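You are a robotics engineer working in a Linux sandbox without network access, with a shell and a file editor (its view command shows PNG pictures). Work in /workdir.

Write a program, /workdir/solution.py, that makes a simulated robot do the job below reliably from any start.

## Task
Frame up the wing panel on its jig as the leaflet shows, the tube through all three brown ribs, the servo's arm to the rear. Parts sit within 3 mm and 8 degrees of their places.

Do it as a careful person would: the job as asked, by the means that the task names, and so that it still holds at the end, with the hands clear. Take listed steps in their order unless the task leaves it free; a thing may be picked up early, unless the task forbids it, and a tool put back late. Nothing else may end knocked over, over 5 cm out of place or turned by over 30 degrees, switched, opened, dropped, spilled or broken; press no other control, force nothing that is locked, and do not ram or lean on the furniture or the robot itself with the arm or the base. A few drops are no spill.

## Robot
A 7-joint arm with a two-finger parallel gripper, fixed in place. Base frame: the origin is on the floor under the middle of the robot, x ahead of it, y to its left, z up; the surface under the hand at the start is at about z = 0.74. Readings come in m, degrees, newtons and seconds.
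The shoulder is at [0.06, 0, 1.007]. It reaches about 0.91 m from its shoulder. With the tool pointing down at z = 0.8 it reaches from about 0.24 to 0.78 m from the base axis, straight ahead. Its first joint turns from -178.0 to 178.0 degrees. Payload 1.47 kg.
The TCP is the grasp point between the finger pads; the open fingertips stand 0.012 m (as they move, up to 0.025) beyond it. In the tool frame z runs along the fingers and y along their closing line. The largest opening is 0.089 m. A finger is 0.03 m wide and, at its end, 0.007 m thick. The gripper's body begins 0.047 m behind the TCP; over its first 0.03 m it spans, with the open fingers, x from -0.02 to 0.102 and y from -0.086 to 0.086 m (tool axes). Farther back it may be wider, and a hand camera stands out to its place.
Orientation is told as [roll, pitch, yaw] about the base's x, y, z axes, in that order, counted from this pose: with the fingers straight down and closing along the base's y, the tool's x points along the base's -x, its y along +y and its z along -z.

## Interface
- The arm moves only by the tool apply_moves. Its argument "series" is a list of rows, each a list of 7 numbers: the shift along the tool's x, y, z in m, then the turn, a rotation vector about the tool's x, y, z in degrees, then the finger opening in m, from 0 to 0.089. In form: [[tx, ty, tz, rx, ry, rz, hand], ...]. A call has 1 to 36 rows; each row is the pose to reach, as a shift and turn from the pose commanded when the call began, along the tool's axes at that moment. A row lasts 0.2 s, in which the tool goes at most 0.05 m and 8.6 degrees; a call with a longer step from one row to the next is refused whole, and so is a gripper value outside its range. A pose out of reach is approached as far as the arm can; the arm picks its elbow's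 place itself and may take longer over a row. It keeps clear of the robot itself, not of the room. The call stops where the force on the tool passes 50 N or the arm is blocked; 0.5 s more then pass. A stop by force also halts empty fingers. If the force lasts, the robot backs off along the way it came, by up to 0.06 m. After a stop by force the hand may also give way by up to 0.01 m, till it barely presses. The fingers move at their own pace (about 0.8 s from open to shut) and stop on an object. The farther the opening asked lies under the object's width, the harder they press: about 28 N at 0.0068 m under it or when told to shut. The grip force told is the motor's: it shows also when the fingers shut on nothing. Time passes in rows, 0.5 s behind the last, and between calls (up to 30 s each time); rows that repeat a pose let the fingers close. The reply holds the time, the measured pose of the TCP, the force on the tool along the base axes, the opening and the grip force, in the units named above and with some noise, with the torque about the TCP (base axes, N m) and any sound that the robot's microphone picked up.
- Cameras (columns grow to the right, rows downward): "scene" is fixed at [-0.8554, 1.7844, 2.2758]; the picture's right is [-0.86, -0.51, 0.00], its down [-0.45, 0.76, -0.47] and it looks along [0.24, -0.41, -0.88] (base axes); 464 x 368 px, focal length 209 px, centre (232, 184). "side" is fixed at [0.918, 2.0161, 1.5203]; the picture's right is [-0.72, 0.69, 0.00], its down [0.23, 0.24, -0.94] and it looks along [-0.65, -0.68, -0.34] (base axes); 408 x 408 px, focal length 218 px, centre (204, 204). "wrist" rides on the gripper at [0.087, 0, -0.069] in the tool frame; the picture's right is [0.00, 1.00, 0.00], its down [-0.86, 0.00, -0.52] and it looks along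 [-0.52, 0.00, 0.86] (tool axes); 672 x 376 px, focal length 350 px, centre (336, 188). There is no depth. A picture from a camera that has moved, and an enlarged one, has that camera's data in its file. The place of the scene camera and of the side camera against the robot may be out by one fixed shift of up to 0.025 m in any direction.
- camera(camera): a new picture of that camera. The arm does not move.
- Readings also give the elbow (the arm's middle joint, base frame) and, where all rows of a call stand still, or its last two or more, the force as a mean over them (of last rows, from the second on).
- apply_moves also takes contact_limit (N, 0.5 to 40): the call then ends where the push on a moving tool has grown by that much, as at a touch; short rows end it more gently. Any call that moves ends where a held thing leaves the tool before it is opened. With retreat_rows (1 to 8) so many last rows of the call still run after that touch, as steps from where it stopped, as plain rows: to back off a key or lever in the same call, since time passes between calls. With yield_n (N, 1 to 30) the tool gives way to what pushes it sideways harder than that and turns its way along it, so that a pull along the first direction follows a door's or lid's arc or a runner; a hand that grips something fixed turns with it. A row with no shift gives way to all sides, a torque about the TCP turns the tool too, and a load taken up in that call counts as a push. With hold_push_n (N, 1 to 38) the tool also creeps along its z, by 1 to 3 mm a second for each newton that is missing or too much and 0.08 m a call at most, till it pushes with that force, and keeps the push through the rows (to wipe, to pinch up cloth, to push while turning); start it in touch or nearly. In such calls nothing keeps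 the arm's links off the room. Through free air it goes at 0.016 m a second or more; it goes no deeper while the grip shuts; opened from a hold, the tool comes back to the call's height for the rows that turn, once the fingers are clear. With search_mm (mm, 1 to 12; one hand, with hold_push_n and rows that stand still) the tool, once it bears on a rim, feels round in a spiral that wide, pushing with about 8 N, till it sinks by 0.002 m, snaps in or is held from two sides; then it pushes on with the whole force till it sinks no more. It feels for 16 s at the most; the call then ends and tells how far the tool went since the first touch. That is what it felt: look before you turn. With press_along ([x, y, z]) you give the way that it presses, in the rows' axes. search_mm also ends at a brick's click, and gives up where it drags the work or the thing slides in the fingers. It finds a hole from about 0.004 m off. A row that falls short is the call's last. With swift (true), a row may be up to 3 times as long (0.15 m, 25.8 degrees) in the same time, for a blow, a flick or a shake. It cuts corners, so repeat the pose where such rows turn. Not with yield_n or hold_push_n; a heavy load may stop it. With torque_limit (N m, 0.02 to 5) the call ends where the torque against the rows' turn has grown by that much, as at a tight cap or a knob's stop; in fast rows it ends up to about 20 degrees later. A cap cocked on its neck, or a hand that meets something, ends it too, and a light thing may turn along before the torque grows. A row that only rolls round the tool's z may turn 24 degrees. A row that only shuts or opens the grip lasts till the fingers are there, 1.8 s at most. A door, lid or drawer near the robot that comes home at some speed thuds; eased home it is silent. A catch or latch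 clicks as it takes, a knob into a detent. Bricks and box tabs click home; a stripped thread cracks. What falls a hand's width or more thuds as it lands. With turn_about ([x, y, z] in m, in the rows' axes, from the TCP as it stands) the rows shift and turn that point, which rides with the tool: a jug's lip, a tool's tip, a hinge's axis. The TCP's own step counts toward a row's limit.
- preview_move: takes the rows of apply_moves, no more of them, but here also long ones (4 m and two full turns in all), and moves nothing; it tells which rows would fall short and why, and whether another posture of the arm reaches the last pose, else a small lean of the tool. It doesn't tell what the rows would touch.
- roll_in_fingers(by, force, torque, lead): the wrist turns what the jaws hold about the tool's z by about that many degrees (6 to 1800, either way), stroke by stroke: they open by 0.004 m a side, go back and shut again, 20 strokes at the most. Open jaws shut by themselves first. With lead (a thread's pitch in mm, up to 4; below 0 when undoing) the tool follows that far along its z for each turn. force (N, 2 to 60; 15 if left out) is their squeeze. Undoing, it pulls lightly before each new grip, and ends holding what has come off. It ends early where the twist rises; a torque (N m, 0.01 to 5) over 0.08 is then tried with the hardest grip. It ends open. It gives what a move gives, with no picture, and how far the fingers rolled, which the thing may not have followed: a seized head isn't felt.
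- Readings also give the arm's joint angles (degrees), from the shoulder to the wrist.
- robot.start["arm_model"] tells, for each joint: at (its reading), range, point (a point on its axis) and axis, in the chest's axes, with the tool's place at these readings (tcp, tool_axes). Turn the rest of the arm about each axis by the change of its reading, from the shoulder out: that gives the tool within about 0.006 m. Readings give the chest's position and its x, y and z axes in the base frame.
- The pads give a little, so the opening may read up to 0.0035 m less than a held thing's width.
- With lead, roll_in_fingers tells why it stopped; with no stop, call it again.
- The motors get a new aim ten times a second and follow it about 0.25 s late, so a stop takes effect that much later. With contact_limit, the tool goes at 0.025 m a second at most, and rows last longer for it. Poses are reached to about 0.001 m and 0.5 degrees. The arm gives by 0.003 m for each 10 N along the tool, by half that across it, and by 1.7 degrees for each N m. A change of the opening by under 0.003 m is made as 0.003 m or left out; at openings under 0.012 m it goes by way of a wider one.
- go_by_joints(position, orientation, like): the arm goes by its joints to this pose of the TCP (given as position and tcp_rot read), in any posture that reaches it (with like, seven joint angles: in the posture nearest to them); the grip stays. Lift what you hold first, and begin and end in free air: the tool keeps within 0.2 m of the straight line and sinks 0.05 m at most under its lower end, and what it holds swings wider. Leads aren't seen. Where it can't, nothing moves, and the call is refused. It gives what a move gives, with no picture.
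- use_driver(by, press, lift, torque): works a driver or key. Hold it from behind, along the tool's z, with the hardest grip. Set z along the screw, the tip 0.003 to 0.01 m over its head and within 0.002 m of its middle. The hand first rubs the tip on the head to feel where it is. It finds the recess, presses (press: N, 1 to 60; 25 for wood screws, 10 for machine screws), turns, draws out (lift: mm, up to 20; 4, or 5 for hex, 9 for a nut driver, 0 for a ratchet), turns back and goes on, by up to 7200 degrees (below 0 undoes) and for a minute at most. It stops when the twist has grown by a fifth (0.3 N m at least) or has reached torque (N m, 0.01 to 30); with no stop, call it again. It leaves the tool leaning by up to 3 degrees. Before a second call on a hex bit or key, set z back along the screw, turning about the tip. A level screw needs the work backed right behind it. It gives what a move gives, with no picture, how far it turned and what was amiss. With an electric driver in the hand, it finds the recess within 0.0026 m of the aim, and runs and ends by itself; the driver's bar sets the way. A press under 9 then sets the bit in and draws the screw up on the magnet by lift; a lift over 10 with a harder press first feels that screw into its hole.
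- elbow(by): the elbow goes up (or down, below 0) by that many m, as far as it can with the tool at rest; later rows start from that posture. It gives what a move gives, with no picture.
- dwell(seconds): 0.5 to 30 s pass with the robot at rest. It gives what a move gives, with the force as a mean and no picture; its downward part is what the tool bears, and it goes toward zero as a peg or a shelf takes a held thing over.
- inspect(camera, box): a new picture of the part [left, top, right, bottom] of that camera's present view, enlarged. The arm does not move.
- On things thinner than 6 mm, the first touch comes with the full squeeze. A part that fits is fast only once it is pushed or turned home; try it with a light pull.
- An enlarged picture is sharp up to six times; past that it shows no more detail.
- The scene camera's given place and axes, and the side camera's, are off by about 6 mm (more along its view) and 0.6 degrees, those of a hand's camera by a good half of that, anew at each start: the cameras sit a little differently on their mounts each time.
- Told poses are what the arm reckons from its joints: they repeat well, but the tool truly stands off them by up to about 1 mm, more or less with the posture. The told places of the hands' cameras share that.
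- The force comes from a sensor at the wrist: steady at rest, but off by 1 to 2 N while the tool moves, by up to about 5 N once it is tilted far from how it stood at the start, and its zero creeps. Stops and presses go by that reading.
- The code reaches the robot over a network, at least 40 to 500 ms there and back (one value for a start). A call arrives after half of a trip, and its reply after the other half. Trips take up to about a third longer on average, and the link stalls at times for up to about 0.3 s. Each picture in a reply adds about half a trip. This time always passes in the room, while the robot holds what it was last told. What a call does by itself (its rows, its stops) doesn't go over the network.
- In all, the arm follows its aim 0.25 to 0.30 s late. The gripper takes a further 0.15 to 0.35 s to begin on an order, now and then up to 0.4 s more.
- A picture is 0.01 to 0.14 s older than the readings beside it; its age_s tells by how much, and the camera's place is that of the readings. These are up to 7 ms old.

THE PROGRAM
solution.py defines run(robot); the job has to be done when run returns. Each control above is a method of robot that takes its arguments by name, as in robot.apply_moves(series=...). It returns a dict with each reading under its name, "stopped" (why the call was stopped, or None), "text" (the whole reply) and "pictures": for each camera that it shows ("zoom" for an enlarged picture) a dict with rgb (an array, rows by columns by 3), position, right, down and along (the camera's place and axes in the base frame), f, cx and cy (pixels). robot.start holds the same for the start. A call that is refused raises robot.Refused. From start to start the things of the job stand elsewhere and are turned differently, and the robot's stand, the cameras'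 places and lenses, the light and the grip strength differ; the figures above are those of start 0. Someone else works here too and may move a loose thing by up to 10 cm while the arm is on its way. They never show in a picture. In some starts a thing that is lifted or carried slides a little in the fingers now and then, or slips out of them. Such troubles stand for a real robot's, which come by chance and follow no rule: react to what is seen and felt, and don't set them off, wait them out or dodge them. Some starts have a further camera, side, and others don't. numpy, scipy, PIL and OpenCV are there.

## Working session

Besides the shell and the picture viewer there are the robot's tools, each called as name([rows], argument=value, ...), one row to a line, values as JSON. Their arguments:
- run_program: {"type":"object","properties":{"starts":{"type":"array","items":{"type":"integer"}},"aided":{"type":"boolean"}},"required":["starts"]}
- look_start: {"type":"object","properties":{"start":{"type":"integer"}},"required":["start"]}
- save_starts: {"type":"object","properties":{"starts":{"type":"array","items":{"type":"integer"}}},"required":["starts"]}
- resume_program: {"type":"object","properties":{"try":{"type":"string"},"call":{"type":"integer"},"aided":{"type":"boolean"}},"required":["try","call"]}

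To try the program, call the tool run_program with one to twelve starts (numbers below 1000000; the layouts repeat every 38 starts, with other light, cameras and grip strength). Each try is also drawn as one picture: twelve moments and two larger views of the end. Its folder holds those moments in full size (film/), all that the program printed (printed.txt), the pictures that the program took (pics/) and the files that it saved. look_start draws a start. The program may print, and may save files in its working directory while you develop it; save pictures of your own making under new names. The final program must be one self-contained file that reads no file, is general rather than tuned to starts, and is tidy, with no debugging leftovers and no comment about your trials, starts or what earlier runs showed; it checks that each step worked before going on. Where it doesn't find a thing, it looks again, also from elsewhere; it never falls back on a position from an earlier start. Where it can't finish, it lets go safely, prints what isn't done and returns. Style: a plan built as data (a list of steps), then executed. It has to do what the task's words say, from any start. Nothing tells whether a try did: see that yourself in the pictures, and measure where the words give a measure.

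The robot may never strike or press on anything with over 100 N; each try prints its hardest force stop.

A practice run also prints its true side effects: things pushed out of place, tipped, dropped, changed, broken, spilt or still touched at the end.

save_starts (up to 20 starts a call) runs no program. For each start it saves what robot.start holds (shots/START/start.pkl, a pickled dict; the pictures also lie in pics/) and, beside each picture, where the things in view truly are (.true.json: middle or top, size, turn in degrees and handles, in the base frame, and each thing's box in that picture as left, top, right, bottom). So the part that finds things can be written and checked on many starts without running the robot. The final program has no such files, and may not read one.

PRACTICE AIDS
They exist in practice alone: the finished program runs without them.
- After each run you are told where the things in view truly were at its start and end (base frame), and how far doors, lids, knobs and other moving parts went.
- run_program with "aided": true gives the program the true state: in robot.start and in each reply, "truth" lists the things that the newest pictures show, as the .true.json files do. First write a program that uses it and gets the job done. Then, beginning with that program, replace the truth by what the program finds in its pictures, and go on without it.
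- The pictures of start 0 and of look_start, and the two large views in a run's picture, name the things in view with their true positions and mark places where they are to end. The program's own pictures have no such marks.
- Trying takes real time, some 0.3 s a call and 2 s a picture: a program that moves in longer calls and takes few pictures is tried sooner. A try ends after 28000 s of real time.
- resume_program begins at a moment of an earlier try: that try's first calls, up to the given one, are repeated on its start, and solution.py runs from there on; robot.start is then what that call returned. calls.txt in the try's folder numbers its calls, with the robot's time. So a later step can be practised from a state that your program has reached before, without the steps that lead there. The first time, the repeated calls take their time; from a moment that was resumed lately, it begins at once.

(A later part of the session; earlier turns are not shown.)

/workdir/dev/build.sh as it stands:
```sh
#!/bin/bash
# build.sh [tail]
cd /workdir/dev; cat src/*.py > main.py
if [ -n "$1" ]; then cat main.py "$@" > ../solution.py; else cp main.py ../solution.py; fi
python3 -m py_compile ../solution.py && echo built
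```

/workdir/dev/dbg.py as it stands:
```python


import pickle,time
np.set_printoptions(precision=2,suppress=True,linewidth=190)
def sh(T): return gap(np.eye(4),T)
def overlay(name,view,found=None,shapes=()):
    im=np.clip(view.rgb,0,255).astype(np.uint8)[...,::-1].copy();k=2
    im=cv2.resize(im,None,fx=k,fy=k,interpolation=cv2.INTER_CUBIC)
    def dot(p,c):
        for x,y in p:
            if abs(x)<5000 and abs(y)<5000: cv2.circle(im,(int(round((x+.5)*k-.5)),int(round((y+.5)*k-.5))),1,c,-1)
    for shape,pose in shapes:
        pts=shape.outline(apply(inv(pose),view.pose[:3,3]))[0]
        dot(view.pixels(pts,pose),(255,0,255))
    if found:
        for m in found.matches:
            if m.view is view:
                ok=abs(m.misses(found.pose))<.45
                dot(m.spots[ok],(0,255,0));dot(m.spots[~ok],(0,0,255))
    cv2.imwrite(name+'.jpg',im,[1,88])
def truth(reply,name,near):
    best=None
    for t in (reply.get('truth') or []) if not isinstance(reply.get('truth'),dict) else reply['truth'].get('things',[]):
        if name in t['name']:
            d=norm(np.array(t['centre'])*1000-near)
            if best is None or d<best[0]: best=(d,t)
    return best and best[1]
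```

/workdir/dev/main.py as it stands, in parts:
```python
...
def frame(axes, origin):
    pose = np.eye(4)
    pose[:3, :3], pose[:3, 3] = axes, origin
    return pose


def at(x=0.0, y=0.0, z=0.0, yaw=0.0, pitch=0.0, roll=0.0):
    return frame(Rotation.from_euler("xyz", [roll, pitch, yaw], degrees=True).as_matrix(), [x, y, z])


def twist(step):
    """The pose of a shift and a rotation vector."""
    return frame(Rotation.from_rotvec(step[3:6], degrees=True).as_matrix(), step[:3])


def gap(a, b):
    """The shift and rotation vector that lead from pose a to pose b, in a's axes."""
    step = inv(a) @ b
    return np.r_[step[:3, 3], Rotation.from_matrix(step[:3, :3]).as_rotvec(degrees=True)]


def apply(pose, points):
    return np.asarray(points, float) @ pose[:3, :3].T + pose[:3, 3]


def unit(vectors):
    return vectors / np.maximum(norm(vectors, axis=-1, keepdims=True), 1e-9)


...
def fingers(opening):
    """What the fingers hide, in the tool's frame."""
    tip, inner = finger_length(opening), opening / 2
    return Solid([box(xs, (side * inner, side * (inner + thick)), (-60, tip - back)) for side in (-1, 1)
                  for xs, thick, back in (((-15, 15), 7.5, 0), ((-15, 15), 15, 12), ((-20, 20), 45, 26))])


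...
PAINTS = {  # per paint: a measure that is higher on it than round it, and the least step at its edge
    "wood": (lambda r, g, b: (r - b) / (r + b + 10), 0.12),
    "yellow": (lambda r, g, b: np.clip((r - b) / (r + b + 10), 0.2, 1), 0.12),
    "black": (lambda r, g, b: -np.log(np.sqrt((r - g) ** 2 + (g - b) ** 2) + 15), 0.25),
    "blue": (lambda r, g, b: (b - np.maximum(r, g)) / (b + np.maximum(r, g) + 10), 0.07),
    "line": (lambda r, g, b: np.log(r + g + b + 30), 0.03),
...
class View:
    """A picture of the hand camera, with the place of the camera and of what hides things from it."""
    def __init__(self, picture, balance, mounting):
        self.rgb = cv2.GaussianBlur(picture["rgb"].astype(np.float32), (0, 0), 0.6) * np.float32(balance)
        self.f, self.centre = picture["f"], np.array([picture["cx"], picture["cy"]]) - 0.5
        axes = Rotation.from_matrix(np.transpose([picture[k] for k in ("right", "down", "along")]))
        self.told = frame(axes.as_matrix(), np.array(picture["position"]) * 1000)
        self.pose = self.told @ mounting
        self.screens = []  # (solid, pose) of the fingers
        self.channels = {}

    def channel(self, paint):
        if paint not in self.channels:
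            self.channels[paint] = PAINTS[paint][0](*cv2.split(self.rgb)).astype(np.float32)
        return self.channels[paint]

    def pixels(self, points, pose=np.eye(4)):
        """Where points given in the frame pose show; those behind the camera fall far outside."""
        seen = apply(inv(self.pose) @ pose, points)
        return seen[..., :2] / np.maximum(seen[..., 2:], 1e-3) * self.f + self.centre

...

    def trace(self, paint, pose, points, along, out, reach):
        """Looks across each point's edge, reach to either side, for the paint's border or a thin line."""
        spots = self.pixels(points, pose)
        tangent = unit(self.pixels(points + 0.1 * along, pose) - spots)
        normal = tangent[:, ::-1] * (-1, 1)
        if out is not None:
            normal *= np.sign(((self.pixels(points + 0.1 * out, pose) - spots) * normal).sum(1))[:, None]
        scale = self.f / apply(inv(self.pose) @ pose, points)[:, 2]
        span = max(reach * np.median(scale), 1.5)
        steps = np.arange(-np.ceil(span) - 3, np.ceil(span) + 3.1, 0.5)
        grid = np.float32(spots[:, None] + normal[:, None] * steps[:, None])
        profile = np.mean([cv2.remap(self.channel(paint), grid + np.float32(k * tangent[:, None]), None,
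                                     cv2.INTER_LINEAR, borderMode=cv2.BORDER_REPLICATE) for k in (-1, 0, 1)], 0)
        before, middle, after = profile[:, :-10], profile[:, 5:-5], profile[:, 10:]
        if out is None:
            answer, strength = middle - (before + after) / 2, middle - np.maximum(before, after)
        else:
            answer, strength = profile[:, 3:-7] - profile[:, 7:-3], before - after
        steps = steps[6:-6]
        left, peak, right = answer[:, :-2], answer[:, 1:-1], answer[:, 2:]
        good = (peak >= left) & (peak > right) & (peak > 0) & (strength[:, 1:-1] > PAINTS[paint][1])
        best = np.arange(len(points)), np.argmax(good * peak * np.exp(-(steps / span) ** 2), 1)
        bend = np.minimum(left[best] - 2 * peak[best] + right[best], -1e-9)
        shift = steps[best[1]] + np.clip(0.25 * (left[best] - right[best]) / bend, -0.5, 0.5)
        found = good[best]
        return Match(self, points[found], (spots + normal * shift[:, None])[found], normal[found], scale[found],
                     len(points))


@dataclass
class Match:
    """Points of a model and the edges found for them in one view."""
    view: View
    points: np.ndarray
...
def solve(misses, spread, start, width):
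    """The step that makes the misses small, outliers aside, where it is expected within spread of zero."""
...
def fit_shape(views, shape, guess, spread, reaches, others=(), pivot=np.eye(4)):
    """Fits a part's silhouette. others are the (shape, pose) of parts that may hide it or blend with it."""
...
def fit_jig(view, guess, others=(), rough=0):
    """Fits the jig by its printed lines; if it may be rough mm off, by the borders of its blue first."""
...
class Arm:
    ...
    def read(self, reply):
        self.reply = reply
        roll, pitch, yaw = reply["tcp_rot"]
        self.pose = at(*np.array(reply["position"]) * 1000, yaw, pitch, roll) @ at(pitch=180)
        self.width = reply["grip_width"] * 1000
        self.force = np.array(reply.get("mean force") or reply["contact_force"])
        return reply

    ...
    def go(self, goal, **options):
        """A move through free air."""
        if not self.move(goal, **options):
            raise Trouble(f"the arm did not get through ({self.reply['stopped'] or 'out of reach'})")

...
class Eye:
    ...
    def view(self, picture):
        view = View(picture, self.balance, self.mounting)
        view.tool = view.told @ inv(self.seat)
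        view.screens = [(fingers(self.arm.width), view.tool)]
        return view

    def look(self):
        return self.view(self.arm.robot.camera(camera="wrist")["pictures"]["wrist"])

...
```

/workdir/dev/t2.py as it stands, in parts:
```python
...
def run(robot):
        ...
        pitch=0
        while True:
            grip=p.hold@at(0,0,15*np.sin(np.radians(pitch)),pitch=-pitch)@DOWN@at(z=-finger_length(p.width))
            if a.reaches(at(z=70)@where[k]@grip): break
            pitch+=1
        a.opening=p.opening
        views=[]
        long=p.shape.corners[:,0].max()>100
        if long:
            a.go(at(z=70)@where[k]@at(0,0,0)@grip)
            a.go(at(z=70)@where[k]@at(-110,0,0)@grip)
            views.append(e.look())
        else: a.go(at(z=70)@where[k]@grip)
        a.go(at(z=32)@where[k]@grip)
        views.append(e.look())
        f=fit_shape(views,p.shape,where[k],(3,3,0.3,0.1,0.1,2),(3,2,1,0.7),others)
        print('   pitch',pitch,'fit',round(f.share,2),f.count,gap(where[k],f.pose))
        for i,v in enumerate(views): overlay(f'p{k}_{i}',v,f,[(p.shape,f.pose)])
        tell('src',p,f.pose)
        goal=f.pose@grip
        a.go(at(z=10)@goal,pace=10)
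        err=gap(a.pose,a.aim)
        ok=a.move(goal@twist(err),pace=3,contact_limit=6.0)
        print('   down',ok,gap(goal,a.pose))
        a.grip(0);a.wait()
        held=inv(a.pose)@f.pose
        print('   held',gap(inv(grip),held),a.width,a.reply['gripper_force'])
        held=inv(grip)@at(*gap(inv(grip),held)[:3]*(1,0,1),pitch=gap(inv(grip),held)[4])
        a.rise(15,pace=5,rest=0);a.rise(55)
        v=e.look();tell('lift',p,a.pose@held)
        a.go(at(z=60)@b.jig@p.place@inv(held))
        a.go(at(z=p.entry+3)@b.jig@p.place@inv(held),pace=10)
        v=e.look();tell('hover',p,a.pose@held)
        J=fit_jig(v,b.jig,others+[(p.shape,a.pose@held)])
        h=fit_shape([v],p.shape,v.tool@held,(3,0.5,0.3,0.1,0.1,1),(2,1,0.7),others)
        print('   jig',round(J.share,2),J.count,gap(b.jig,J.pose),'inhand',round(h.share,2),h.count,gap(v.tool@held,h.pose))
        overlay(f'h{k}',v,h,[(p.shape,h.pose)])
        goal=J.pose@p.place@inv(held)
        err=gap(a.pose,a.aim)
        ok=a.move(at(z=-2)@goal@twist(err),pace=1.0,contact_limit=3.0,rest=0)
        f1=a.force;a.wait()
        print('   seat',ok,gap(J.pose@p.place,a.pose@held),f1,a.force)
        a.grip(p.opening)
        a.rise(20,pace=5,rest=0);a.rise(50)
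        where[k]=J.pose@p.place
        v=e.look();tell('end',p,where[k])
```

```bash
cd /workdir; python3 - <<'E'
p='dev/src/30_vision.py';s=open(p).read()
a=s.index("    def trace(");b=s.index("@dataclass\nclass Match")
s=s[:a]+'''    def trace(self, paint, pose, points, along, out, reach):
        """Looks across each point's edge, reach to either side, for the paint's border or a thin line."""
        spots = self.pixels(points, pose)
        tangent = unit(self.pixels(points + 0.1 * along, pose) - spots)
        normal = tangent[:, ::-1] * (-1, 1)
        if out is not None:
            normal *= np.sign(((self.pixels(points + 0.1 * out, pose) - spots) * normal).sum(1))[:, None]
        scale = self.f / apply(inv(self.pose) @ pose, points)[:, 2]
        span = max(reach * np.median(scale), 1.5)
        steps = np.arange(-np.ceil(span) - 4, np.ceil(span) + 4.1, 0.5)
        grid = np.float32(spots[:, None] + normal[:, None] * steps[:, None])
        colours = np.mean([cv2.remap(self.rgb, grid + np.float32(k * tangent[:, None]), None, cv2.INTER_CUBIC,
                                     borderMode=cv2.BORDER_REPLICATE) for k in (-1, 0, 1)], 0).clip(0)
        profile = PAINTS[paint][0](*np.moveaxis(colours, 2, 0))
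        before, middle, after = profile[:, :-12], profile[:, 6:-6], profile[:, 12:]
        if out is None:
            answer, strength = middle - (before + after) / 2, middle - np.maximum(before, after)
            merit = answer
        else:
            answer, strength = norm(colours[:, 4:-8] - colours[:, 8:-4], axis=2), before - after
            merit = np.sqrt(answer) * strength
        steps = steps[7:-7]
        left, peak, right = answer[:, :-2], answer[:, 1:-1], answer[:, 2:]
        good = (peak >= left) & (peak > right) & (strength[:, 1:-1] > PAINTS[paint][1])
        best = np.arange(len(points)), np.argmax(good * merit[:, 1:-1] * np.exp(-(steps / span) ** 2), 1)
        bend = np.minimum(left[best] - 2 * peak[best] + right[best], -1e-9)
        shift = steps[best[1]] + np.clip(0.25 * (left[best] - right[best]) / bend, -0.5, 0.5)
        found = good[best]
        return Match(self, points[found], (spots + normal * shift[:, None])[found], normal[found], scale[found],
                     len(points))


'''+s[b:]
s=s.replace('''        self.channels = {}

    def channel(self, paint):
        if paint not in self.channels:
            self.channels[paint] = PAINTS[paint][0](*cv2.split(self.rgb)).astype(np.float32)
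        return self.channels[paint]
''','''
    def channel(self, paint):
        return PAINTS[paint][0](*cv2.split(self.rgb))
''')
open(p,'w').write(s)
E
dev/build.sh
cat > dev/off.py <<'E'
import json,glob,os,sys
from PIL import Image
exec(open('/workdir/dev/main.py').read());exec(open('/workdir/dev/dbg.py').read())
def pics(run,cam='wrist'):
    return sorted(glob.glob(f'/workdir/runs/{run}/pics/*_{cam}.png'))
def load(f):
    d=json.load(open(f[:-4]+'.json'));d['rgb']=np.array(Image.open(f).convert('RGB'));return d
E
cat > dev/b2.py <<'E'
exec(open('/workdir/dev/off.py').read())
for run,jig in (('011_start0',at(520,-90,761)),('010_start0',at(520,-90,761)),('010_start8',at(620,-90,761)),('010_start16',at(481,-396,761,-45))):
    F=pics(run)
    V=[View(load(f),np.ones(3),np.eye(4)) for f in F[1:9]]
    seat=at(87,0,-69)@frame(np.array([[0,1,0],[-.857,0,-.515],[-.515,0,.857]]).T,[0,0,0])
    for v in V: v.screens=[(fingers(89),v.told@inv(seat))]
    X=np.eye(4);J=jig;step=np.zeros(12)
    for it in range(3):
        S=[];sh_=[]
        for v in V:
            v.pose=v.told@X
            f=fit_jig(v,J,rough=12 if it==0 else 0);sh_.append(round(f.share,2))
            if f.share>.8:S+=f.matches
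            if it==2: print('   ',gap(J,f.pose))
        def misses(step):
            for s in S: s.view.pose=s.view.told@twist(step)
            return np.concatenate([s.misses(jig@twist(step[6:])) for s in S])
        for w in (10,1,.3): step=solve(misses,(5,5,5,1,1,1)*2,step,w)
        X=twist(step);J=jig@twist(step[6:])
        print(run,sh_,step)
E
python3 dev/b2.py
```

```text
built
011_start0 [np.float64(0.64), np.float64(0.97), np.float64(0.99), np.float64(1.0), np.float64(0.99), np.float64(0.84), np.float64(0.99), np.float64(0.99)] [ 0.54  2.45 -5.27  0.1   0.13 -0.18 -1.3  -0.65  0.58 -0.07  0.07  0.27]
011_start0 [np.float64(0.64), np.float64(0.98), np.float64(1.0), np.float64(1.0), np.float64(1.0), np.float64(0.84), np.float64(0.99), np.float64(1.0)] [ 0.54  2.45 -5.27  0.1   0.13 -0.18 -1.3  -0.65  0.58 -0.07  0.08  0.27]
    [ 0.42 -0.15  0.03 -0.07  0.01 -0.02]
    [-0.03  0.13 -0.29 -0.13  0.07 -0.01]
    [-0.03 -0.    0.05 -0.06 -0.08 -0.  ]
    [ 0.14 -0.05  0.33  0.1  -0.09 -0.01]
    [-0.13  0.05 -0.05  0.09 -0.01  0.  ]
    [ 0.17 -0.01 -0.02  0.11  0.1  -0.02]
    [ 0.06  0.04 -0.08  0.02 -0.01 -0.  ]
    [-0.01 -0.03 -0.04  0.    0.07 -0.  ]
011_start0 [np.float64(0.65), np.float64(0.98), np.float64(1.0), np.float64(1.0), np.float64(1.0), np.float64(0.84), np.float64(0.99), np.float64(1.0)] [ 0.54  2.46 -5.28  0.1   0.13 -0.18 -1.3  -0.65  0.58 -0.07  0.08  0.27]
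010_start0 [np.float64(0.64), np.float64(0.97), np.float64(1.0), np.float64(0.99), np.float64(0.99), np.float64(0.84), np.float64(1.0), np.float64(1.0)] [ 0.82  2.35 -5.14  0.05  0.02 -0.03 -1.37 -0.55  0.44  0.    0.1   0.09]
010_start0 [np.float64(0.64), np.float64(0.97), np.float64(1.0), np.float64(0.99), np.float64(1.0), np.float64(0.83), np.float64(1.0), np.float64(1.0)] [ 0.82  2.34 -5.14  0.05  0.02 -0.03 -1.37 -0.55  0.44  0.    0.1   0.09]
    [-0.05 -0.11 -0.16 -0.04  0.04  0.04]
    [-0.02  0.09 -0.04 -0.09  0.05 -0.03]
    [-0.05 -0.   -0.11 -0.03 -0.08 -0.  ]
    [ 0.07 -0.05  0.05  0.01 -0.06  0.01]
    [0.01 0.06 0.09 0.04 0.07 0.04]
    [ 0.03 -0.    0.    0.04  0.07 -0.02]
    [-0.03  0.1   0.09  0.02 -0.05  0.01]
    [ 0.08 -0.18 -0.08 -0.02  0.03  0.02]
010_start0 [np.float64(0.64), np.float64(0.97), np.float64(1.0), np.float64(0.99), np.float64(1.0), np.float64(0.83), np.float64(1.0), np.float64(1.0)] [ 0.82  2.34 -5.14  0.05  0.02 -0.03 -1.37 -0.55  0.44  0.    0.1   0.09]
010_start8 [np.float64(0.62), np.float64(0.97), np.float64(1.0), np.float64(0.99), np.float64(0.99), np.float64(0.84), np.float64(0.99), np.float64(0.99)] [ 2.69 -2.08 -6.85  0.    0.06 -0.18  0.18 -2.22  0.97 -0.02 -0.09 -0.02]
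010_start8 [np.float64(0.63), np.float64(0.97), np.float64(1.0), np.float64(0.99), np.float64(1.0), np.float64(0.84), np.float64(0.99), np.float64(1.0)] [ 2.7  -2.08 -6.85  0.    0.06 -0.18  0.18 -2.22  0.97 -0.02 -0.09 -0.02]
    [ 0.01 -0.1  -0.02 -0.02  0.07 -0.02]
    [ 0.12  0.21  0.25 -0.08  0.12 -0.  ]
    [-0.    0.01 -0.04 -0.04  0.07 -0.01]
    [-0.14  0.2  -0.25 -0.02  0.06 -0.01]
    [-0.06 -0.12 -0.09 -0.09  0.   -0.  ]
    [ 0.13 -0.22 -0.13 -0.09  0.02 -0.01]
    [-0.09 -0.13  0.    0.14 -0.02 -0.  ]
    [-0.06  0.   -0.04  0.11  0.08 -0.02]
010_start8 [np.float64(0.62), np.float64(0.97), np.float64(1.0), np.float64(0.99), np.float64(1.0), np.float64(0.84), np.float64(0.99), np.float64(1.0)] [ 2.69 -2.08 -6.85  0.    0.06 -0.17  0.18 -2.22  0.97 -0.02 -0.09 -0.02]
010_start16 [np.float64(0.76), np.float64(1.0), np.float64(1.0), np.float64(1.0), np.float64(1.0), np.float64(0.86), np.float64(1.0), np.float64(1.0)] [-2.04 -0.39  2.96 -0.28 -0.22  0.36  0.51  2.08  0.16 -0.01  0.08 -0.06]
010_start16 [np.float64(0.76), np.float64(1.0), np.float64(1.0), np.float64(1.0), np.float64(1.0), np.float64(0.86), np.float64(1.0), np.float64(1.0)] [-2.04 -0.39  2.96 -0.28 -0.22  0.36  0.51  2.08  0.17 -0.02  0.08 -0.06]
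    [-0.36  0.13 -0.34 -0.02  0.04  0.01]
    [ 0.01  0.03  0.11 -0.06  0.02 -0.02]
    [-0.12  0.06 -0.15  0.01 -0.02  0.  ]
    [ 0.04 -0.05 -0.05 -0.03 -0.05  0.04]
    [ 0.13  0.12  0.23  0.01  0.05 -0.01]
    [-0.06 -0.06  0.09 -0.    0.    0.01]
    [ 0.06  0.21 -0.21  0.08  0.06  0.  ]
    [-0.03 -0.16 -0.04  0.06  0.04 -0.  ]
010_start16 [np.float64(0.76), np.float64(1.0), np.float64(1.0), np.float64(1.0), np.float64(1.0), np.float64(0.86), np.float64(1.0), np.float64(1.0)] [-2.05 -0.4   2.96 -0.28 -0.22  0.35  0.51  2.08  0.16 -0.01  0.08 -0.05]
```

```bash
cd /workdir; python3 - <<'E'
p='dev/t2.py';s=open(p).read()
a=s.index("        if long:");b=s.index("        print('   pitch'")
s=s[:a]+'''        high=at(z=70)@where[k]@grip
        R=frame(where[k][:3,:3],[0,0,0])
        def off(x,y,z): return at(*apply(R,(x,y,z)))@where[k]@grip
        a.go(off(0,0,70))
        for o in ([(-200,-40,60),(-200,40,60)] if long else [(0,-40,50),(0,40,50)]):
            a.go(off(*o));views.append(e.look())
        a.go(off(0,0,50),rest=0)
        a.go(off(0,0,30))
        views.append(e.look())
        f=fit_shape(views,p.shape,where[k],(3,3,1,0.3,0.3,2),(3,2,1,0.7),others)
'''+s[b:]
s=s.replace("for i,v in enumerate(views): overlay(f'p{k}_{i}',v,f,[(p.shape,f.pose)])","")
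s=s.replace("overlay(f'h{k}',v,h,[(p.shape,h.pose)])","held=inv(v.tool)@h.pose")
s=s.replace("(3,0.5,0.3,0.1,0.1,1),(2,1,0.7),others)","(0.01,0.5,0.01,0.01,0.01,1),(2,1,0.7),others,pivot=p.hold)")
s=s.replace("pace=1.0,contact_limit=3.0,rest=0)","pace=1.0,contact_limit=10.0,rest=0)\n        why=a.reply['stopped']")
s=s.replace("f1,a.force)","f1,a.force,why and why[:60])")
open(p,'w').write(s)
E
dev/build.sh dbg.py t2.py
```

```text
built
```

run_program(starts=[0,1,2,3], aided=true)

```text
start 0: the program ran to its end; ended at 497 s after 362 calls; force stops 0; side effects: none; picture: runs/012_start0/film.png
truly, at the start (base frame, m): tall slotted spar middle [0.5, -0.316, 0.757], turned 0.0 degrees; root rib middle [0.411, 0.248, 0.761], turned -90.0 degrees; root rib middle [0.576, 0.211, 0.761], turned -90.0 degrees; root rib middle [0.411, 0.137, 0.761], turned -90.0 degrees; wing rib middle [0.411, 0.285, 0.761], turned -90.0 degrees; wing rib middle [0.411, 0.211, 0.761], turned -90.0 degrees; wing rib middle [0.411, 0.174, 0.761], turned -90.0 degrees; wing rib middle [0.576, 0.285, 0.761], turned -90.0 degrees; wing rib middle [0.576, 0.248, 0.761], turned -90.0 degrees; wing rib middle [0.576, 0.174, 0.761], turned -90.0 degrees; carbon joiner tube middle [0.37, 0.02, 0.761], turned -90.0 degrees; carbon top spar middle [0.5, -0.384, 0.762], turned 0.0 degrees; leading edge strip middle [0.5, -0.418, 0.766], turned 0.0 degrees; trailing edge strip middle [0.5, -0.464, 0.763], turned 0.0 degrees; sunscreen middle [0.365, 0.535, 0.781], turned -100.0 degrees; wing jig middle [0.52, -0.09, 0.759], turned -90.0 degrees
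truly, at the end (base frame, m): tall slotted spar middle [0.484, -0.09, 0.769], turned -90.0 degrees; low slotted spar middle [0.554, -0.09, 0.767], turned -90.0 degrees; root rib middle [0.515, -0.01, 0.773], turned -90.0 degrees; root rib middle [0.516, 0.03, 0.773], turned -90.0 degrees; root rib middle [0.516, 0.069, 0.773], turned -90.0 degrees; wing rib middle [0.516, -0.21, 0.773], turned -90.0 degrees; wing rib middle [0.515, -0.13, 0.773], turned -90.0 degrees; wing rib middle [0.515, -0.05, 0.773], turned -90.0 degrees; wing rib middle [0.516, -0.251, 0.773], turned -90.0 degrees; wing rib middle [0.515, -0.09, 0.773], turned -90.0 degrees; carbon joiner tube middle [0.37, 0.02, 0.761], turned -90.0 degrees; servo mount middle [0.336, -0.135, 0.759], turned -105.0 degrees; carbon top spar middle [0.483, -0.092, 0.783], turned -90.0 degrees; leading edge strip middle [0.448, -0.09, 0.768], turned -90.0 degrees; trailing edge strip middle [0.591, -0.092, 0.77], turned -90.0 degrees; wing jig middle [0.52, -0.09, 0.759], turned -90.0 degrees
[ 1.2  0.5 -1.3] (-90.0, 0) w 14.1 t 369.1
   down True [ 0.76 -0.69 -0.41 -0.07  0.02 -0.12]
   held [-0.77 -0.64 -0.51  0.07  0.02 -0.12] 3.2 24.9
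   lift truth-model [ 1.6  0.2 -0.6] (-90.0, 0) w 3.2 t 377.8
   hover truth-model [ 1.   0.2 -0.7] (-90.0, 0) w 3.2 t 384.1
   jig 0.97 36 [-0.37 -0.23  0.14  0.   -0.01  0.05] inhand 0.75 51 [ 0.   -0.18  0.   -0.   -0.    0.15]
   seat True [ 0.36  0.18  0.14 -0.08 -0.28  0.22] [-0.8 -0.2  3.5] [-0.72 -0.21  3.46] None
   end truth-model [ 2.1  0.8 -1.2] (-90.0, 0) w 14.1 t 394.7
11 trailing edge
   pitch 0 fit 0.92 209 [-1.    0.33  0.36  0.22 -0.13 -0.11]
   src truth-model [ 1.2  0.3 -1.5] (0.0, 0) w 36.0 t 404.3
   down True [ 0.12 -0.13  0.04  0.1   0.38  0.27]
   held [-0.31  0.05  0.05  0.2  -0.02  0.27] 25.9 28.3
   lift truth-model [ 0.8  0.3 -1.3] (0.0, 0) w 25.9 t 412.9
   hover truth-model [-0.3 -2.  -1.3] (-90.0, 0) w 25.6 t 418.6
   jig 1.0 9 [ 0.21  0.   -0.05  0.01  0.    0.15] inhand 0.92 72 [-0.   -0.27 -0.   -0.    0.    0.31]
   seat False [ 0.57  0.19  4.28 -0.19 -0.41  0.09] [-0.5 -0.4  1.6] [ 0.69 -0.52  1.31] stopped in row 17: the force on the tool changed by as much 
   end truth-model [ 0.2 -1.8  4.2] (-90.0, 1) w 35.5 t 427.9
12 leading edge
   pitch 0 fit 0.88 198 [-0.73  0.27 -0.05  0.25 -0.06 -0.17]
   src truth-model [ 1.1  0.4 -0.6] (0.0, 0) w 19.5 t 438.6
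   down True [ 0.07 -0.18 -0.2  -0.13 -0.25  0.31]
   held [ 0.05 -0.01 -0.11  0.13 -0.25  0.31] 10.9 27.4
   lift truth-model [ 1.8  0.1 -0.5] (0.0, 0) w 10.9 t 446.8
   hover truth-model [ 0.  -1.5 -0.1] (-90.0, 1) w 10.9 t 452.4
   jig 0.0 0 [ 0.  0.  0. -0.  0.  0.] inhand 0.79 56 [-0.   -0.14 -0.    0.    0.    0.07]
   seat False [-0.76  0.45  3.59  0.01 -0.23 -0.21] [-0.7 -0.9  2. ] [ 0.   -0.71  0.81] stopped in row 23: the force on the tool changed by as much 
   end truth-model [ 0.9  0.8 -0.6] (-90.0, 0) w 19.5 t 463.0
13 top spar
   pitch 0 fit 0.84 184 [-0.59  0.19 -1.69  0.13  0.35 -0.11]
   src truth-model [1.  0.5 1. ] (0.0, 0) w 16.8 t 473.7
   down True [ 0.67  0.67 -0.45  0.4  -0.04  0.27]
   held [-0.59  0.62 -0.3  -0.1  -0.44  0.27] 8.0 28.8
   lift truth-model [0.8 0.1 1.3] (0.0, 0) w 8.0 t 482.4
   hover truth-model [ 0.2 -0.9  1.3] (-90.0, 0) w 8.0 t 488.1
   jig 0.0 0 [ 0.  0.  0. -0.  0.  0.] inhand 0.64 49 [-0.   -0.15  0.    0.   -0.    0.26]
   seat True [-0.35  0.82 -1.49  0.11  0.48 -0.11] [-1.1 -0.3  3.3] [-0.52 -0.45  2.85] None
   end truth-model [ 0.3 -1.3 -0.6] (-90.0, 0) w 17.9 t 496.7

start 1: the program ran to its end; ended at 505 s after 362 calls; force stops 0; side effects: none; picture: runs/012_start1/film.png
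truly, at the start (base frame, m): tall slotted spar middle [0.6, -0.366, 0.757], turned 0.0 degrees; low slotted spar middle [0.6, -0.4, 0.755], turned 0.0 degrees; root rib middle [0.511, 0.198, 0.761], turned -90.0 degrees; root rib middle [0.676, 0.161, 0.761], turned -90.0 degrees; root rib middle [0.511, 0.087, 0.761], turned -90.0 degrees; wing rib middle [0.511, 0.235, 0.761], turned -90.0 degrees; wing rib middle [0.511, 0.161, 0.761], turned -90.0 degrees; wing rib middle [0.511, 0.124, 0.761], turned -90.0 degrees; wing rib middle [0.676, 0.235, 0.761], turned -90.0 degrees; wing rib middle [0.676, 0.198, 0.761], turned -90.0 degrees; wing rib middle [0.676, 0.124, 0.761], turned -90.0 degrees; carbon joiner tube middle [0.47, -0.03, 0.761], turned -90.0 degrees; servo mount middle [0.465, -0.179, 0.759], turned 0.0 degrees; wing servo middle [0.42, -0.191, 0.764], turned 170.0 degrees; carbon top spar middle [0.6, -0.434, 0.762], turned 0.0 degrees; leading edge strip middle [0.6, -0.468, 0.766], turned 0.0 degrees
truly, at the end (base frame, m): tall slotted spar middle [0.584, -0.14, 0.769], turned -90.0 degrees; low slotted spar middle [0.654, -0.14, 0.767], turned -90.0 degrees; root rib middle [0.616, -0.06, 0.773], turned -90.0 degrees; root rib middle [0.616, -0.02, 0.773], turned -90.0 degrees; root rib middle [0.616, 0.02, 0.773], turned -90.0 degrees; wing rib middle [0.615, -0.26, 0.773], turned -90.0 degrees; wing rib middle [0.615, -0.18, 0.773], turned -90.0 degrees; wing rib middle [0.615, -0.1, 0.773], turned -90.0 degrees; wing rib middle [0.615, -0.3, 0.773], turned -90.0 degrees; wing rib middle [0.615, -0.22, 0.773], turned -90.0 degrees; wing rib middle [0.615, -0.14, 0.773], turned -90.0 degrees; carbon joiner tube middle [0.47, -0.03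, 0.761], turned -90.0 degrees; servo mount middle [0.465, -0.179, 0.759], turned 0.0 degrees; wing servo middle [0.421, -0.191, 0.764], turned 170.0 degrees; carbon top spar middle [0.584, -0.139, 0.783], turned -90.0 degrees; leading edge strip middle [0.548, -0.139, 0.768], turned -90.0 degrees
truly, parts that move: teal mailer front wall turns from 90 (shut) to 0 (open) degrees: 0 at the start, 0 to 0 on the way, 0 at the end
0.47  0.03  0.06 -0.05 -0.01]
   src truth-model [ 0.7 -1.6 -0.9] (-90.0, 0) w 13.9 t 376.2
   down True [ 0.01  0.07  0.24 -0.05  0.31  0.06]
   held [-0.28  1.06  0.76  0.15  0.31 -0.04] 3.1 19.4
   lift truth-model [ 0.7 -0.5 -0.4] (-90.0, 0) w 3.1 t 384.9
   hover truth-model [ 0.6  0.5 -0.7] (-90.0, 0) w 3.1 t 391.0
   jig 0.97 36 [ 0.36  0.16 -0.21 -0.   -0.   -0.  ] inhand 0.86 42 [ 0.    0.36 -0.    0.    0.    0.14]
   seat True [ 0.5  -0.57  0.27  0.01 -0.24  0.17] [-1.5  1.2  2.9] [-1.36  1.05  2.92] None
   end truth-model [ 0.7 -1.4 -0.8] (-90.0, 0) w 13.9 t 401.4
11 trailing edge
   pitch 10 fit 0.93 212 [ 0.95  0.03  0.26 -0.18 -0.09  0.13]
   src truth-model [ 0.6 -1.3 -1.4] (0.0, 0) w 36.0 t 411.1
   down True [ 0.07 -0.29  0.18 -0.12  0.16  0.04]
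   held [-0.17 -0.21  0.1   0.11  0.16  0.06] 25.7 22.1
   lift truth-model [ 0.5  0.4 -0.5] (0.0, 0) w 25.7 t 419.5
   hover truth-model [-0.2 -0.8 -1.1] (-90.0, 0) w 25.7 t 425.2
   jig 0.93 13 [ 0.16  0.   -0.09  0.    0.    0.06] inhand 0.84 66 [-0.    0.77 -0.   -0.    0.    0.24]
   seat False [ 0.21  0.64  5.31 -0.04 -0.03 -0.21] [ 0.8  0.6 -0.6] [ 0.69  0.53 -0.75] stopped in row 16: the force on the tool changed by as much 
   end truth-model [ 0.5 -1.2 -0.8] (-90.0, 0) w 35.7 t 434.5
12 leading edge
   pitch 1 fit 0.9 205 [ 0.9   0.33 -0.13 -0.17  0.08  0.13]
   src truth-model [ 0.5 -1.7 -0.5] (0.0, 0) w 19.5 t 445.4
   down True [ 0.29 -0.28 -0.07 -0.32  0.03  0.01]
   held [-0.3  -0.14  0.02  0.32  0.03  0.01] 10.9 22.4
   lift truth-model [ 0.7  0.3 -0.7] (0.0, 0) w 10.9 t 454.4
   hover truth-model [ 0.3 -0.  -0.3] (-90.0, 0) w 10.9 t 459.9
   jig 0.0 0 [ 0.  0.  0.  0. -0. -0.] inhand 0.79 66 [-0.    0.66 -0.    0.    0.   -0.3 ]
   seat True [-0.1   0.9  -0.12  0.15  0.14 -0.17] [ 0.9 -1.2  2.9] [ 0.9  -1.19  2.81] None
   end truth-model [ 0.2 -0.4 -0.6] (-90.0, 0) w 20.1 t 470.8
13 top spar
   pitch 0 fit 0.88 194 [ 0.97 -0.14 -0.18 -0.03 -0.07  0.  ]
   src truth-model [ 0.4 -1.2 -0.4] (0.0, 0) w 16.7 t 481.7
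   down True [ 0.58  0.23  0.53 -0.16  0.18 -0.02]
   held [-0.65  0.39  0.37  0.16  0.18 -0.02] 8.1 21.7
   lift truth-model [-0.  -0.1 -0.7] (0.0, 0) w 8.1 t 490.4
   hover truth-model [-0.1 -0.3 -0.9] (-90.0, 0) w 8.1 t 496.1
   jig 0.0 0 [ 0.  0.  0.  0. -0. -0.] inhand 0.59 51 [-0.    0.6  -0.   -0.    0.   -0.09]
   seat True [ 0.53  0.91 -0.1  -0.04 -0.41 -0.06] [-0.5  0.7  3.6] [-0.41  0.48  3.5 ] None
   end truth-model [ 0.7 -0.3 -0.5] (-90.0, 0) w 18.0 t 505.2

start 2: the program ran to its end; ended at 505 s after 362 calls; force stops 0; side effects: none; picture: runs/012_start2/film.png
truly, at the start (base frame, m): tall slotted spar middle [0.65, -0.316, 0.757], turned 0.0 degrees; low slotted spar middle [0.65, -0.35, 0.755], turned 0.0 degrees; wing rib middle [0.726, 0.174, 0.761], turned -90.0 degrees; carbon joiner tube middle [0.52, 0.02, 0.761], turned -90.0 degrees; servo mount middle [0.476, -0.151, 0.759], turned -78.0 degrees; wing servo middle [0.499, -0.238, 0.764], turned 28.0 degrees; carbon top spar middle [0.65, -0.384, 0.762], turned 0.0 degrees; leading edge strip middle [0.65, -0.418, 0.766], turned 0.0 degrees; trailing edge strip middle [0.65, -0.464, 0.763], turned 0.0 degrees; green kit board middle [0.65, -0.09, 0.751], turned -90.0 degrees; wing jig middle [0.67, -0.09, 0.759], turned -90.0 degrees
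truly, at the end (base frame, m): tall slotted spar middle [0.634, -0.089, 0.769], turned -90.0 degrees; low slotted spar middle [0.704, -0.09, 0.767], turned -90.0 degrees; root rib middle [0.666, -0.009, 0.773], turned -90.0 degrees; root rib middle [0.666, 0.031, 0.773], turned -90.0 degrees; root rib middle [0.666, 0.071, 0.773], turned -90.0 degrees; wing rib middle [0.666, -0.129, 0.773], turned -90.0 degrees; wing rib middle [0.666, -0.049, 0.773], turned -90.0 degrees; wing rib middle [0.666, -0.09, 0.773], turned -90.0 degrees; carbon joiner tube middle [0.52, 0.02, 0.761], turned -90.0 degrees; servo mount middle [0.477, -0.151, 0.759], turned -78.0 degrees; carbon top spar middle [0.633, -0.087, 0.783], turned -90.0 degrees; leading edge strip middle [0.598, -0.088, 0.772], turned -90.0 degrees; trailing edge strip middle [0.742, -0.089, 0.765], turned -90.0 degrees; wing jig middle [0.67, -0.09, 0.759], turned -90.0 degrees; green kit board middle [0.65, -0.09, 0.751], turned -90.0 degrees; wing panel leaflet middle [0.997, -0.075, 0.873], turned -82.0 degrees
  0.72 -1.49  0.02  0.22  0.12]
   src truth-model [ 1.  -2.6 -0.6] (-90.0, 0) w 14.0 t 375.7
   down True [-0.39 -0.52 -0.23  0.1   0.23  0.1 ]
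   held [ 0.05  1.29  0.03  0.19 -0.07 -0.17] 3.2 25.1
   lift truth-model [ 1.4 -0.9 -0.2] (-90.0, 1) w 3.2 t 384.5
   hover truth-model [ 0.4 -1.   0.5] (-90.0, 1) w 3.2 t 390.9
   jig 0.99 88 [ 1.39 -0.15  0.23  0.02  0.05 -0.04] inhand 0.79 64 [-0.    0.84  0.    0.   -0.   -0.28]
   seat True [ 0.4   0.39 -0.31  0.01 -0.14 -0.03] [-2.9 -0.7  2.9] [-2.69 -0.64  2.99] None
   end truth-model [ 1.  -1.1 -0.7] (-90.0, 0) w 14.0 t 401.2
11 trailing edge
   pitch 10 fit 0.7 157 [ 3.15 -0.27  0.93 -0.19  0.13  0.52]
   src truth-model [-0.4 -2.2 -0.9] (0.0, 0) w 36.1 t 411.8
   down True [-0.29  0.11  0.22  0.13  0.15 -0.06]
   held [ 0.19  0.02  0.   -0.12  0.15 -0.09] 25.5 27.4
   lift truth-model [-0.3 -1.  -0.1] (0.0, 0) w 25.5 t 420.9
   hover truth-model [-0.3 -0.8  0. ] (-90.0, 0) w 25.5 t 426.7
   jig 1.0 9 [ 0.18  0.   -0.09  0.    0.    0.02] inhand 0.77 58 [-0.    0.82  0.   -0.   -0.   -0.09]
   seat True [-0.12  0.38  1.    0.12  0.08 -0.  ] [-1.3 -0.2  3.4] [-1.16 -0.33  3.27] None
   end truth-model [ 0.  -0.8 -0.9] (-90.0, 0) w 35.7 t 436.1
12 leading edge
   pitch 2 fit 0.76 169 [ 2.86 -0.25  0.71 -0.17  0.31  0.42]
   src truth-model [-0.5 -2.2 -0.3] (0.0, 0) w 19.6 t 447.0
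   down True [-0.1  -0.34 -0.21  0.11 -0.28 -0.06]
   held [ 0.23 -0.36 -0.11 -0.   -0.28 -0.06] 10.8 28.4
   lift truth-model [-0.8 -0.6 -0.7] (0.0, 0) w 10.8 t 455.4
   hover truth-model [ 0.4 -0.7  0.1] (-90.0, 0) w 10.8 t 461.1
   jig 0.0 0 [ 0.  0.  0.  0. -0.  0.] inhand 0.73 58 [-0.    0.75 -0.    0.    0.   -0.57]
   seat False [-0.56  1.13 13.3   0.12 -0.04 -0.37] [-0.5 -0.3 -0.3] [-0.5  -0.23  0.03] stopped in row 14: the force on the tool changed by as much 
   end truth-model [ 0.7 -0.8  3.4] (-90.0, 1) w 19.6 t 469.9
13 top spar
   pitch 0 fit 0.79 168 [ 3.43 -0.05  0.46 -0.07  0.71  0.2 ]
   src truth-model [-1.3 -2.4 -0.1] (0.0, 0) w 16.8 t 481.6
   down True [-0.41  0.29  0.73  0.    0.03 -0.29]
   held [ 0.3   0.19  0.62 -0.    0.03 -0.29] 8.0 27.7
   lift truth-model [-1.6 -1.3 -0.4] (0.0, 0) w 8.0 t 491.0
   hover truth-model [ 0.1 -0.1  0.6] (-90.0, 1) w 8.0 t 496.8
   jig 0.0 0 [ 0.  0.  0.  0. -0.  0.] inhand 0.56 47 [-0.    0.61 -0.   -0.    0.   -0.32]
   seat True [-0.3   0.52 -0.41  0.02  0.56 -0.23] [-0.2 -0.8  2.9] [-0.36 -0.74  2.93] None
   end truth-model [-0.8  0.5 -0.6] (-90.0, 0) w 17.9 t 505.3

start 3: the program ran to its end; ended at 484 s after 362 calls; force stops 0; side effects: none; picture: runs/012_start3/film.png
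truly, at the start (base frame, m): tall slotted spar middle [0.65, -0.266, 0.757], turned 0.0 degrees; low slotted spar middle [0.65, -0.3, 0.755], turned 0.0 degrees; root rib middle [0.561, 0.298, 0.761], turned -90.0 degrees; root rib middle [0.726, 0.261, 0.761], turned -90.0 degrees; root rib middle [0.561, 0.187, 0.761], turned -90.0 degrees; wing rib middle [0.561, 0.335, 0.761], turned -90.0 degrees; wing rib middle [0.561, 0.261, 0.761], turned -90.0 degrees; wing rib middle [0.561, 0.224, 0.761], turned -90.0 degrees; wing rib middle [0.726, 0.335, 0.761], turned -90.0 degrees; wing rib middle [0.726, 0.298, 0.761], turned -90.0 degrees; wing rib middle [0.726, 0.224, 0.761], turned -90.0 degrees; carbon joiner tube middle [0.52, 0.07, 0.761], turned -90.0 degrees; servo mount middle [0.473, -0.114, 0.759], turned -92.0 degrees; wing servo middle [0.498, -0.223, 0.764], turned -103.0 degrees; carbon top spar middle [0.65, -0.334, 0.762], turned 0.0 degrees; leading edge strip middle [0.65, -0.368, 0.766], turned 0.0 degrees
truly, at the end (base frame, m): tall slotted spar middle [0.635, -0.04, 0.769], turned -90.0 degrees; low slotted spar middle [0.705, -0.043, 0.771], turned -90.0 degrees; root rib middle [0.666, 0.04, 0.778], turned -90.0 degrees; root rib middle [0.666, 0.08, 0.778], turned -90.0 degrees; root rib middle [0.666, 0.12, 0.777], turned -89.0 degrees; wing rib middle [0.665, -0.16, 0.782], turned -90.0 degrees; wing rib middle [0.666, -0.081, 0.78], turned -90.0 degrees; wing rib middle [0.666, -0.001, 0.779], turned -90.0 degrees; wing rib middle [0.665, -0.201, 0.782], turned -90.0 degrees; wing rib middle [0.666, -0.041, 0.776], turned -92.0 degrees; carbon joiner tube middle [0.52, 0.07, 0.761], turned -90.0 degrees; servo mount middle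 [0.474, -0.114, 0.759], turned -92.0 degrees; carbon top spar middle [0.633, -0.042, 0.788], turned -90.0 degrees; leading edge strip middle [0.595, -0.045, 0.774], turned -90.0 degrees; trailing edge strip middle [0.65, -0.409, 0.763], turned -1.0 degrees; wing jig middle [0.671, -0.04, 0.759], turned -90.0 degrees
-90.0, 0) w 14.1 t 360.6
   down True [ 0.5  -0.15 -0.42 -0.02 -0.08 -0.17]
   held [-0.34  0.03 -0.53  0.16 -0.08 -0.24] 2.7 24.7
   lift truth-model [-4.8  1.6  0.8] (-91.0, 0) w 2.7 t 369.3
   hover truth-model [-4.3  1.7  0.8] (-91.0, 0) w 2.7 t 375.3
   jig 0.4 42 [ 2.58  0.17  4.98 -0.05 -0.03 -0.09] inhand 0.8 47 [ 0.    0.48  0.   -0.   -0.   -0.94]
   seat False [-1.04 -0.22  6.31 -0.03  0.02 -0.01] [-0.7  0.3  1.1] [-0.49  0.2   2.01] stopped in row 17: the force on the tool changed by as much 
   end truth-model [-5.9  0.4  7.7] (-90.0, 11) w 14.1 t 384.9
11 trailing edge
   pitch 1 fit 0.58 131 [ 0.04 -0.17  1.57  0.08  0.16  0.06]
   src truth-model [ 7.9  1.3 -1.1] (0.0, 0) w 36.1 t 394.3
   down True [ 0.11 -0.15 -0.45 -0.06 -0.2   0.15]
   held [-1.26  3.37 -8.5   0.56  0.2  -0.15] 0.0 22.7
   lift truth-model [  8.9   6.7 -62.8] (-1.0, 0) w 0.0 t 402.8
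   hover truth-model [ -91.2 -366.2  -16.2] (-1.0, 0) w 0.0 t 408.4
   jig 0.82 9 [0.35 0.   0.37 0.01 0.01 0.15] inhand 0.23 14 [-0.   -0.95 -0.    0.    0.   -0.16]
   seat True [-0.09  0.17 -1.29 -0.06 -0.29  0.11] [-0.1  0.  -0.2] [ 0.12 -0.03 -0.03] None
   end truth-model [ -91.3 -366.1   -3.1] (-1.0, 0) w 36.1 t 417.7
12 leading edge
   pitch 0 fit 0.57 130 [ 0.03 -0.31  0.96 -0.09  0.17  0.08]
   src truth-model [ 6.9  1.4 -0.1] (0.0, 0) w 20.1 t 428.4
   down True [ 0.3  -0.05 -0.1  -0.09 -0.39  0.16]
   held [-0.03 -0.12  0.03  0.09 -0.39 -0.34] 10.6 28.0
   lift truth-model [6.8 0.4 0.3] (-1.0, 0) w 10.6 t 436.7
   hover truth-model [ 0.7 -4.7 -0.4] (-91.0, 0) w 10.6 t 442.2
   jig 1.0 12 [ 0.04 -0.    0.03  0.   -0.   -0.02] inhand 0.72 53 [-0.    0.28 -0.    0.    0.   -1.23]
   seat False [-0.1   0.8  14.53 -0.07  0.22 -0.8 ] [-0.5 -0.2  1.1] [-0.58  0.13  0.83] stopped in row 13: the force on the tool changed by as much 
   end truth-model [-3.5 -4.9  5.8] (-90.0, 35) w 19.8 t 450.4
13 top spar
   pitch 0 fit 0.77 173 [ 4.06 -0.08 -5.61 -0.15 -1.26  0.09]
   src truth-model [2.3 1.2 6.4] (0.0, 0) w 16.7 t 460.9
   down True [-0.18 -0.24 -0.2  -0.12  0.18 -0.13]
   held [ 0.11 -0.24 -0.17  0.12  0.18 -0.13] 8.0 27.6
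   lift truth-model [2.7 0.6 6.4] (-1.0, 0) w 8.0 t 469.2
   hover truth-model [ 0.8 -0.7  5.9] (-91.0, 1) w 8.0 t 474.8
   jig 0.0 0 [ 0. -0.  0. -0. -0. -0.] inhand 0.62 48 [-0.    0.02  0.   -0.   -0.   -0.78]
   seat True [ 0.89 -0.3   0.59 -0.06 -0.4  -0.37] [-5.3  0.3  6.4] [-5.15  0.24  6.27] None
   end truth-model [-1.  -1.1  4.8] (-90.0, 3) w 17.5 t 483.9
```

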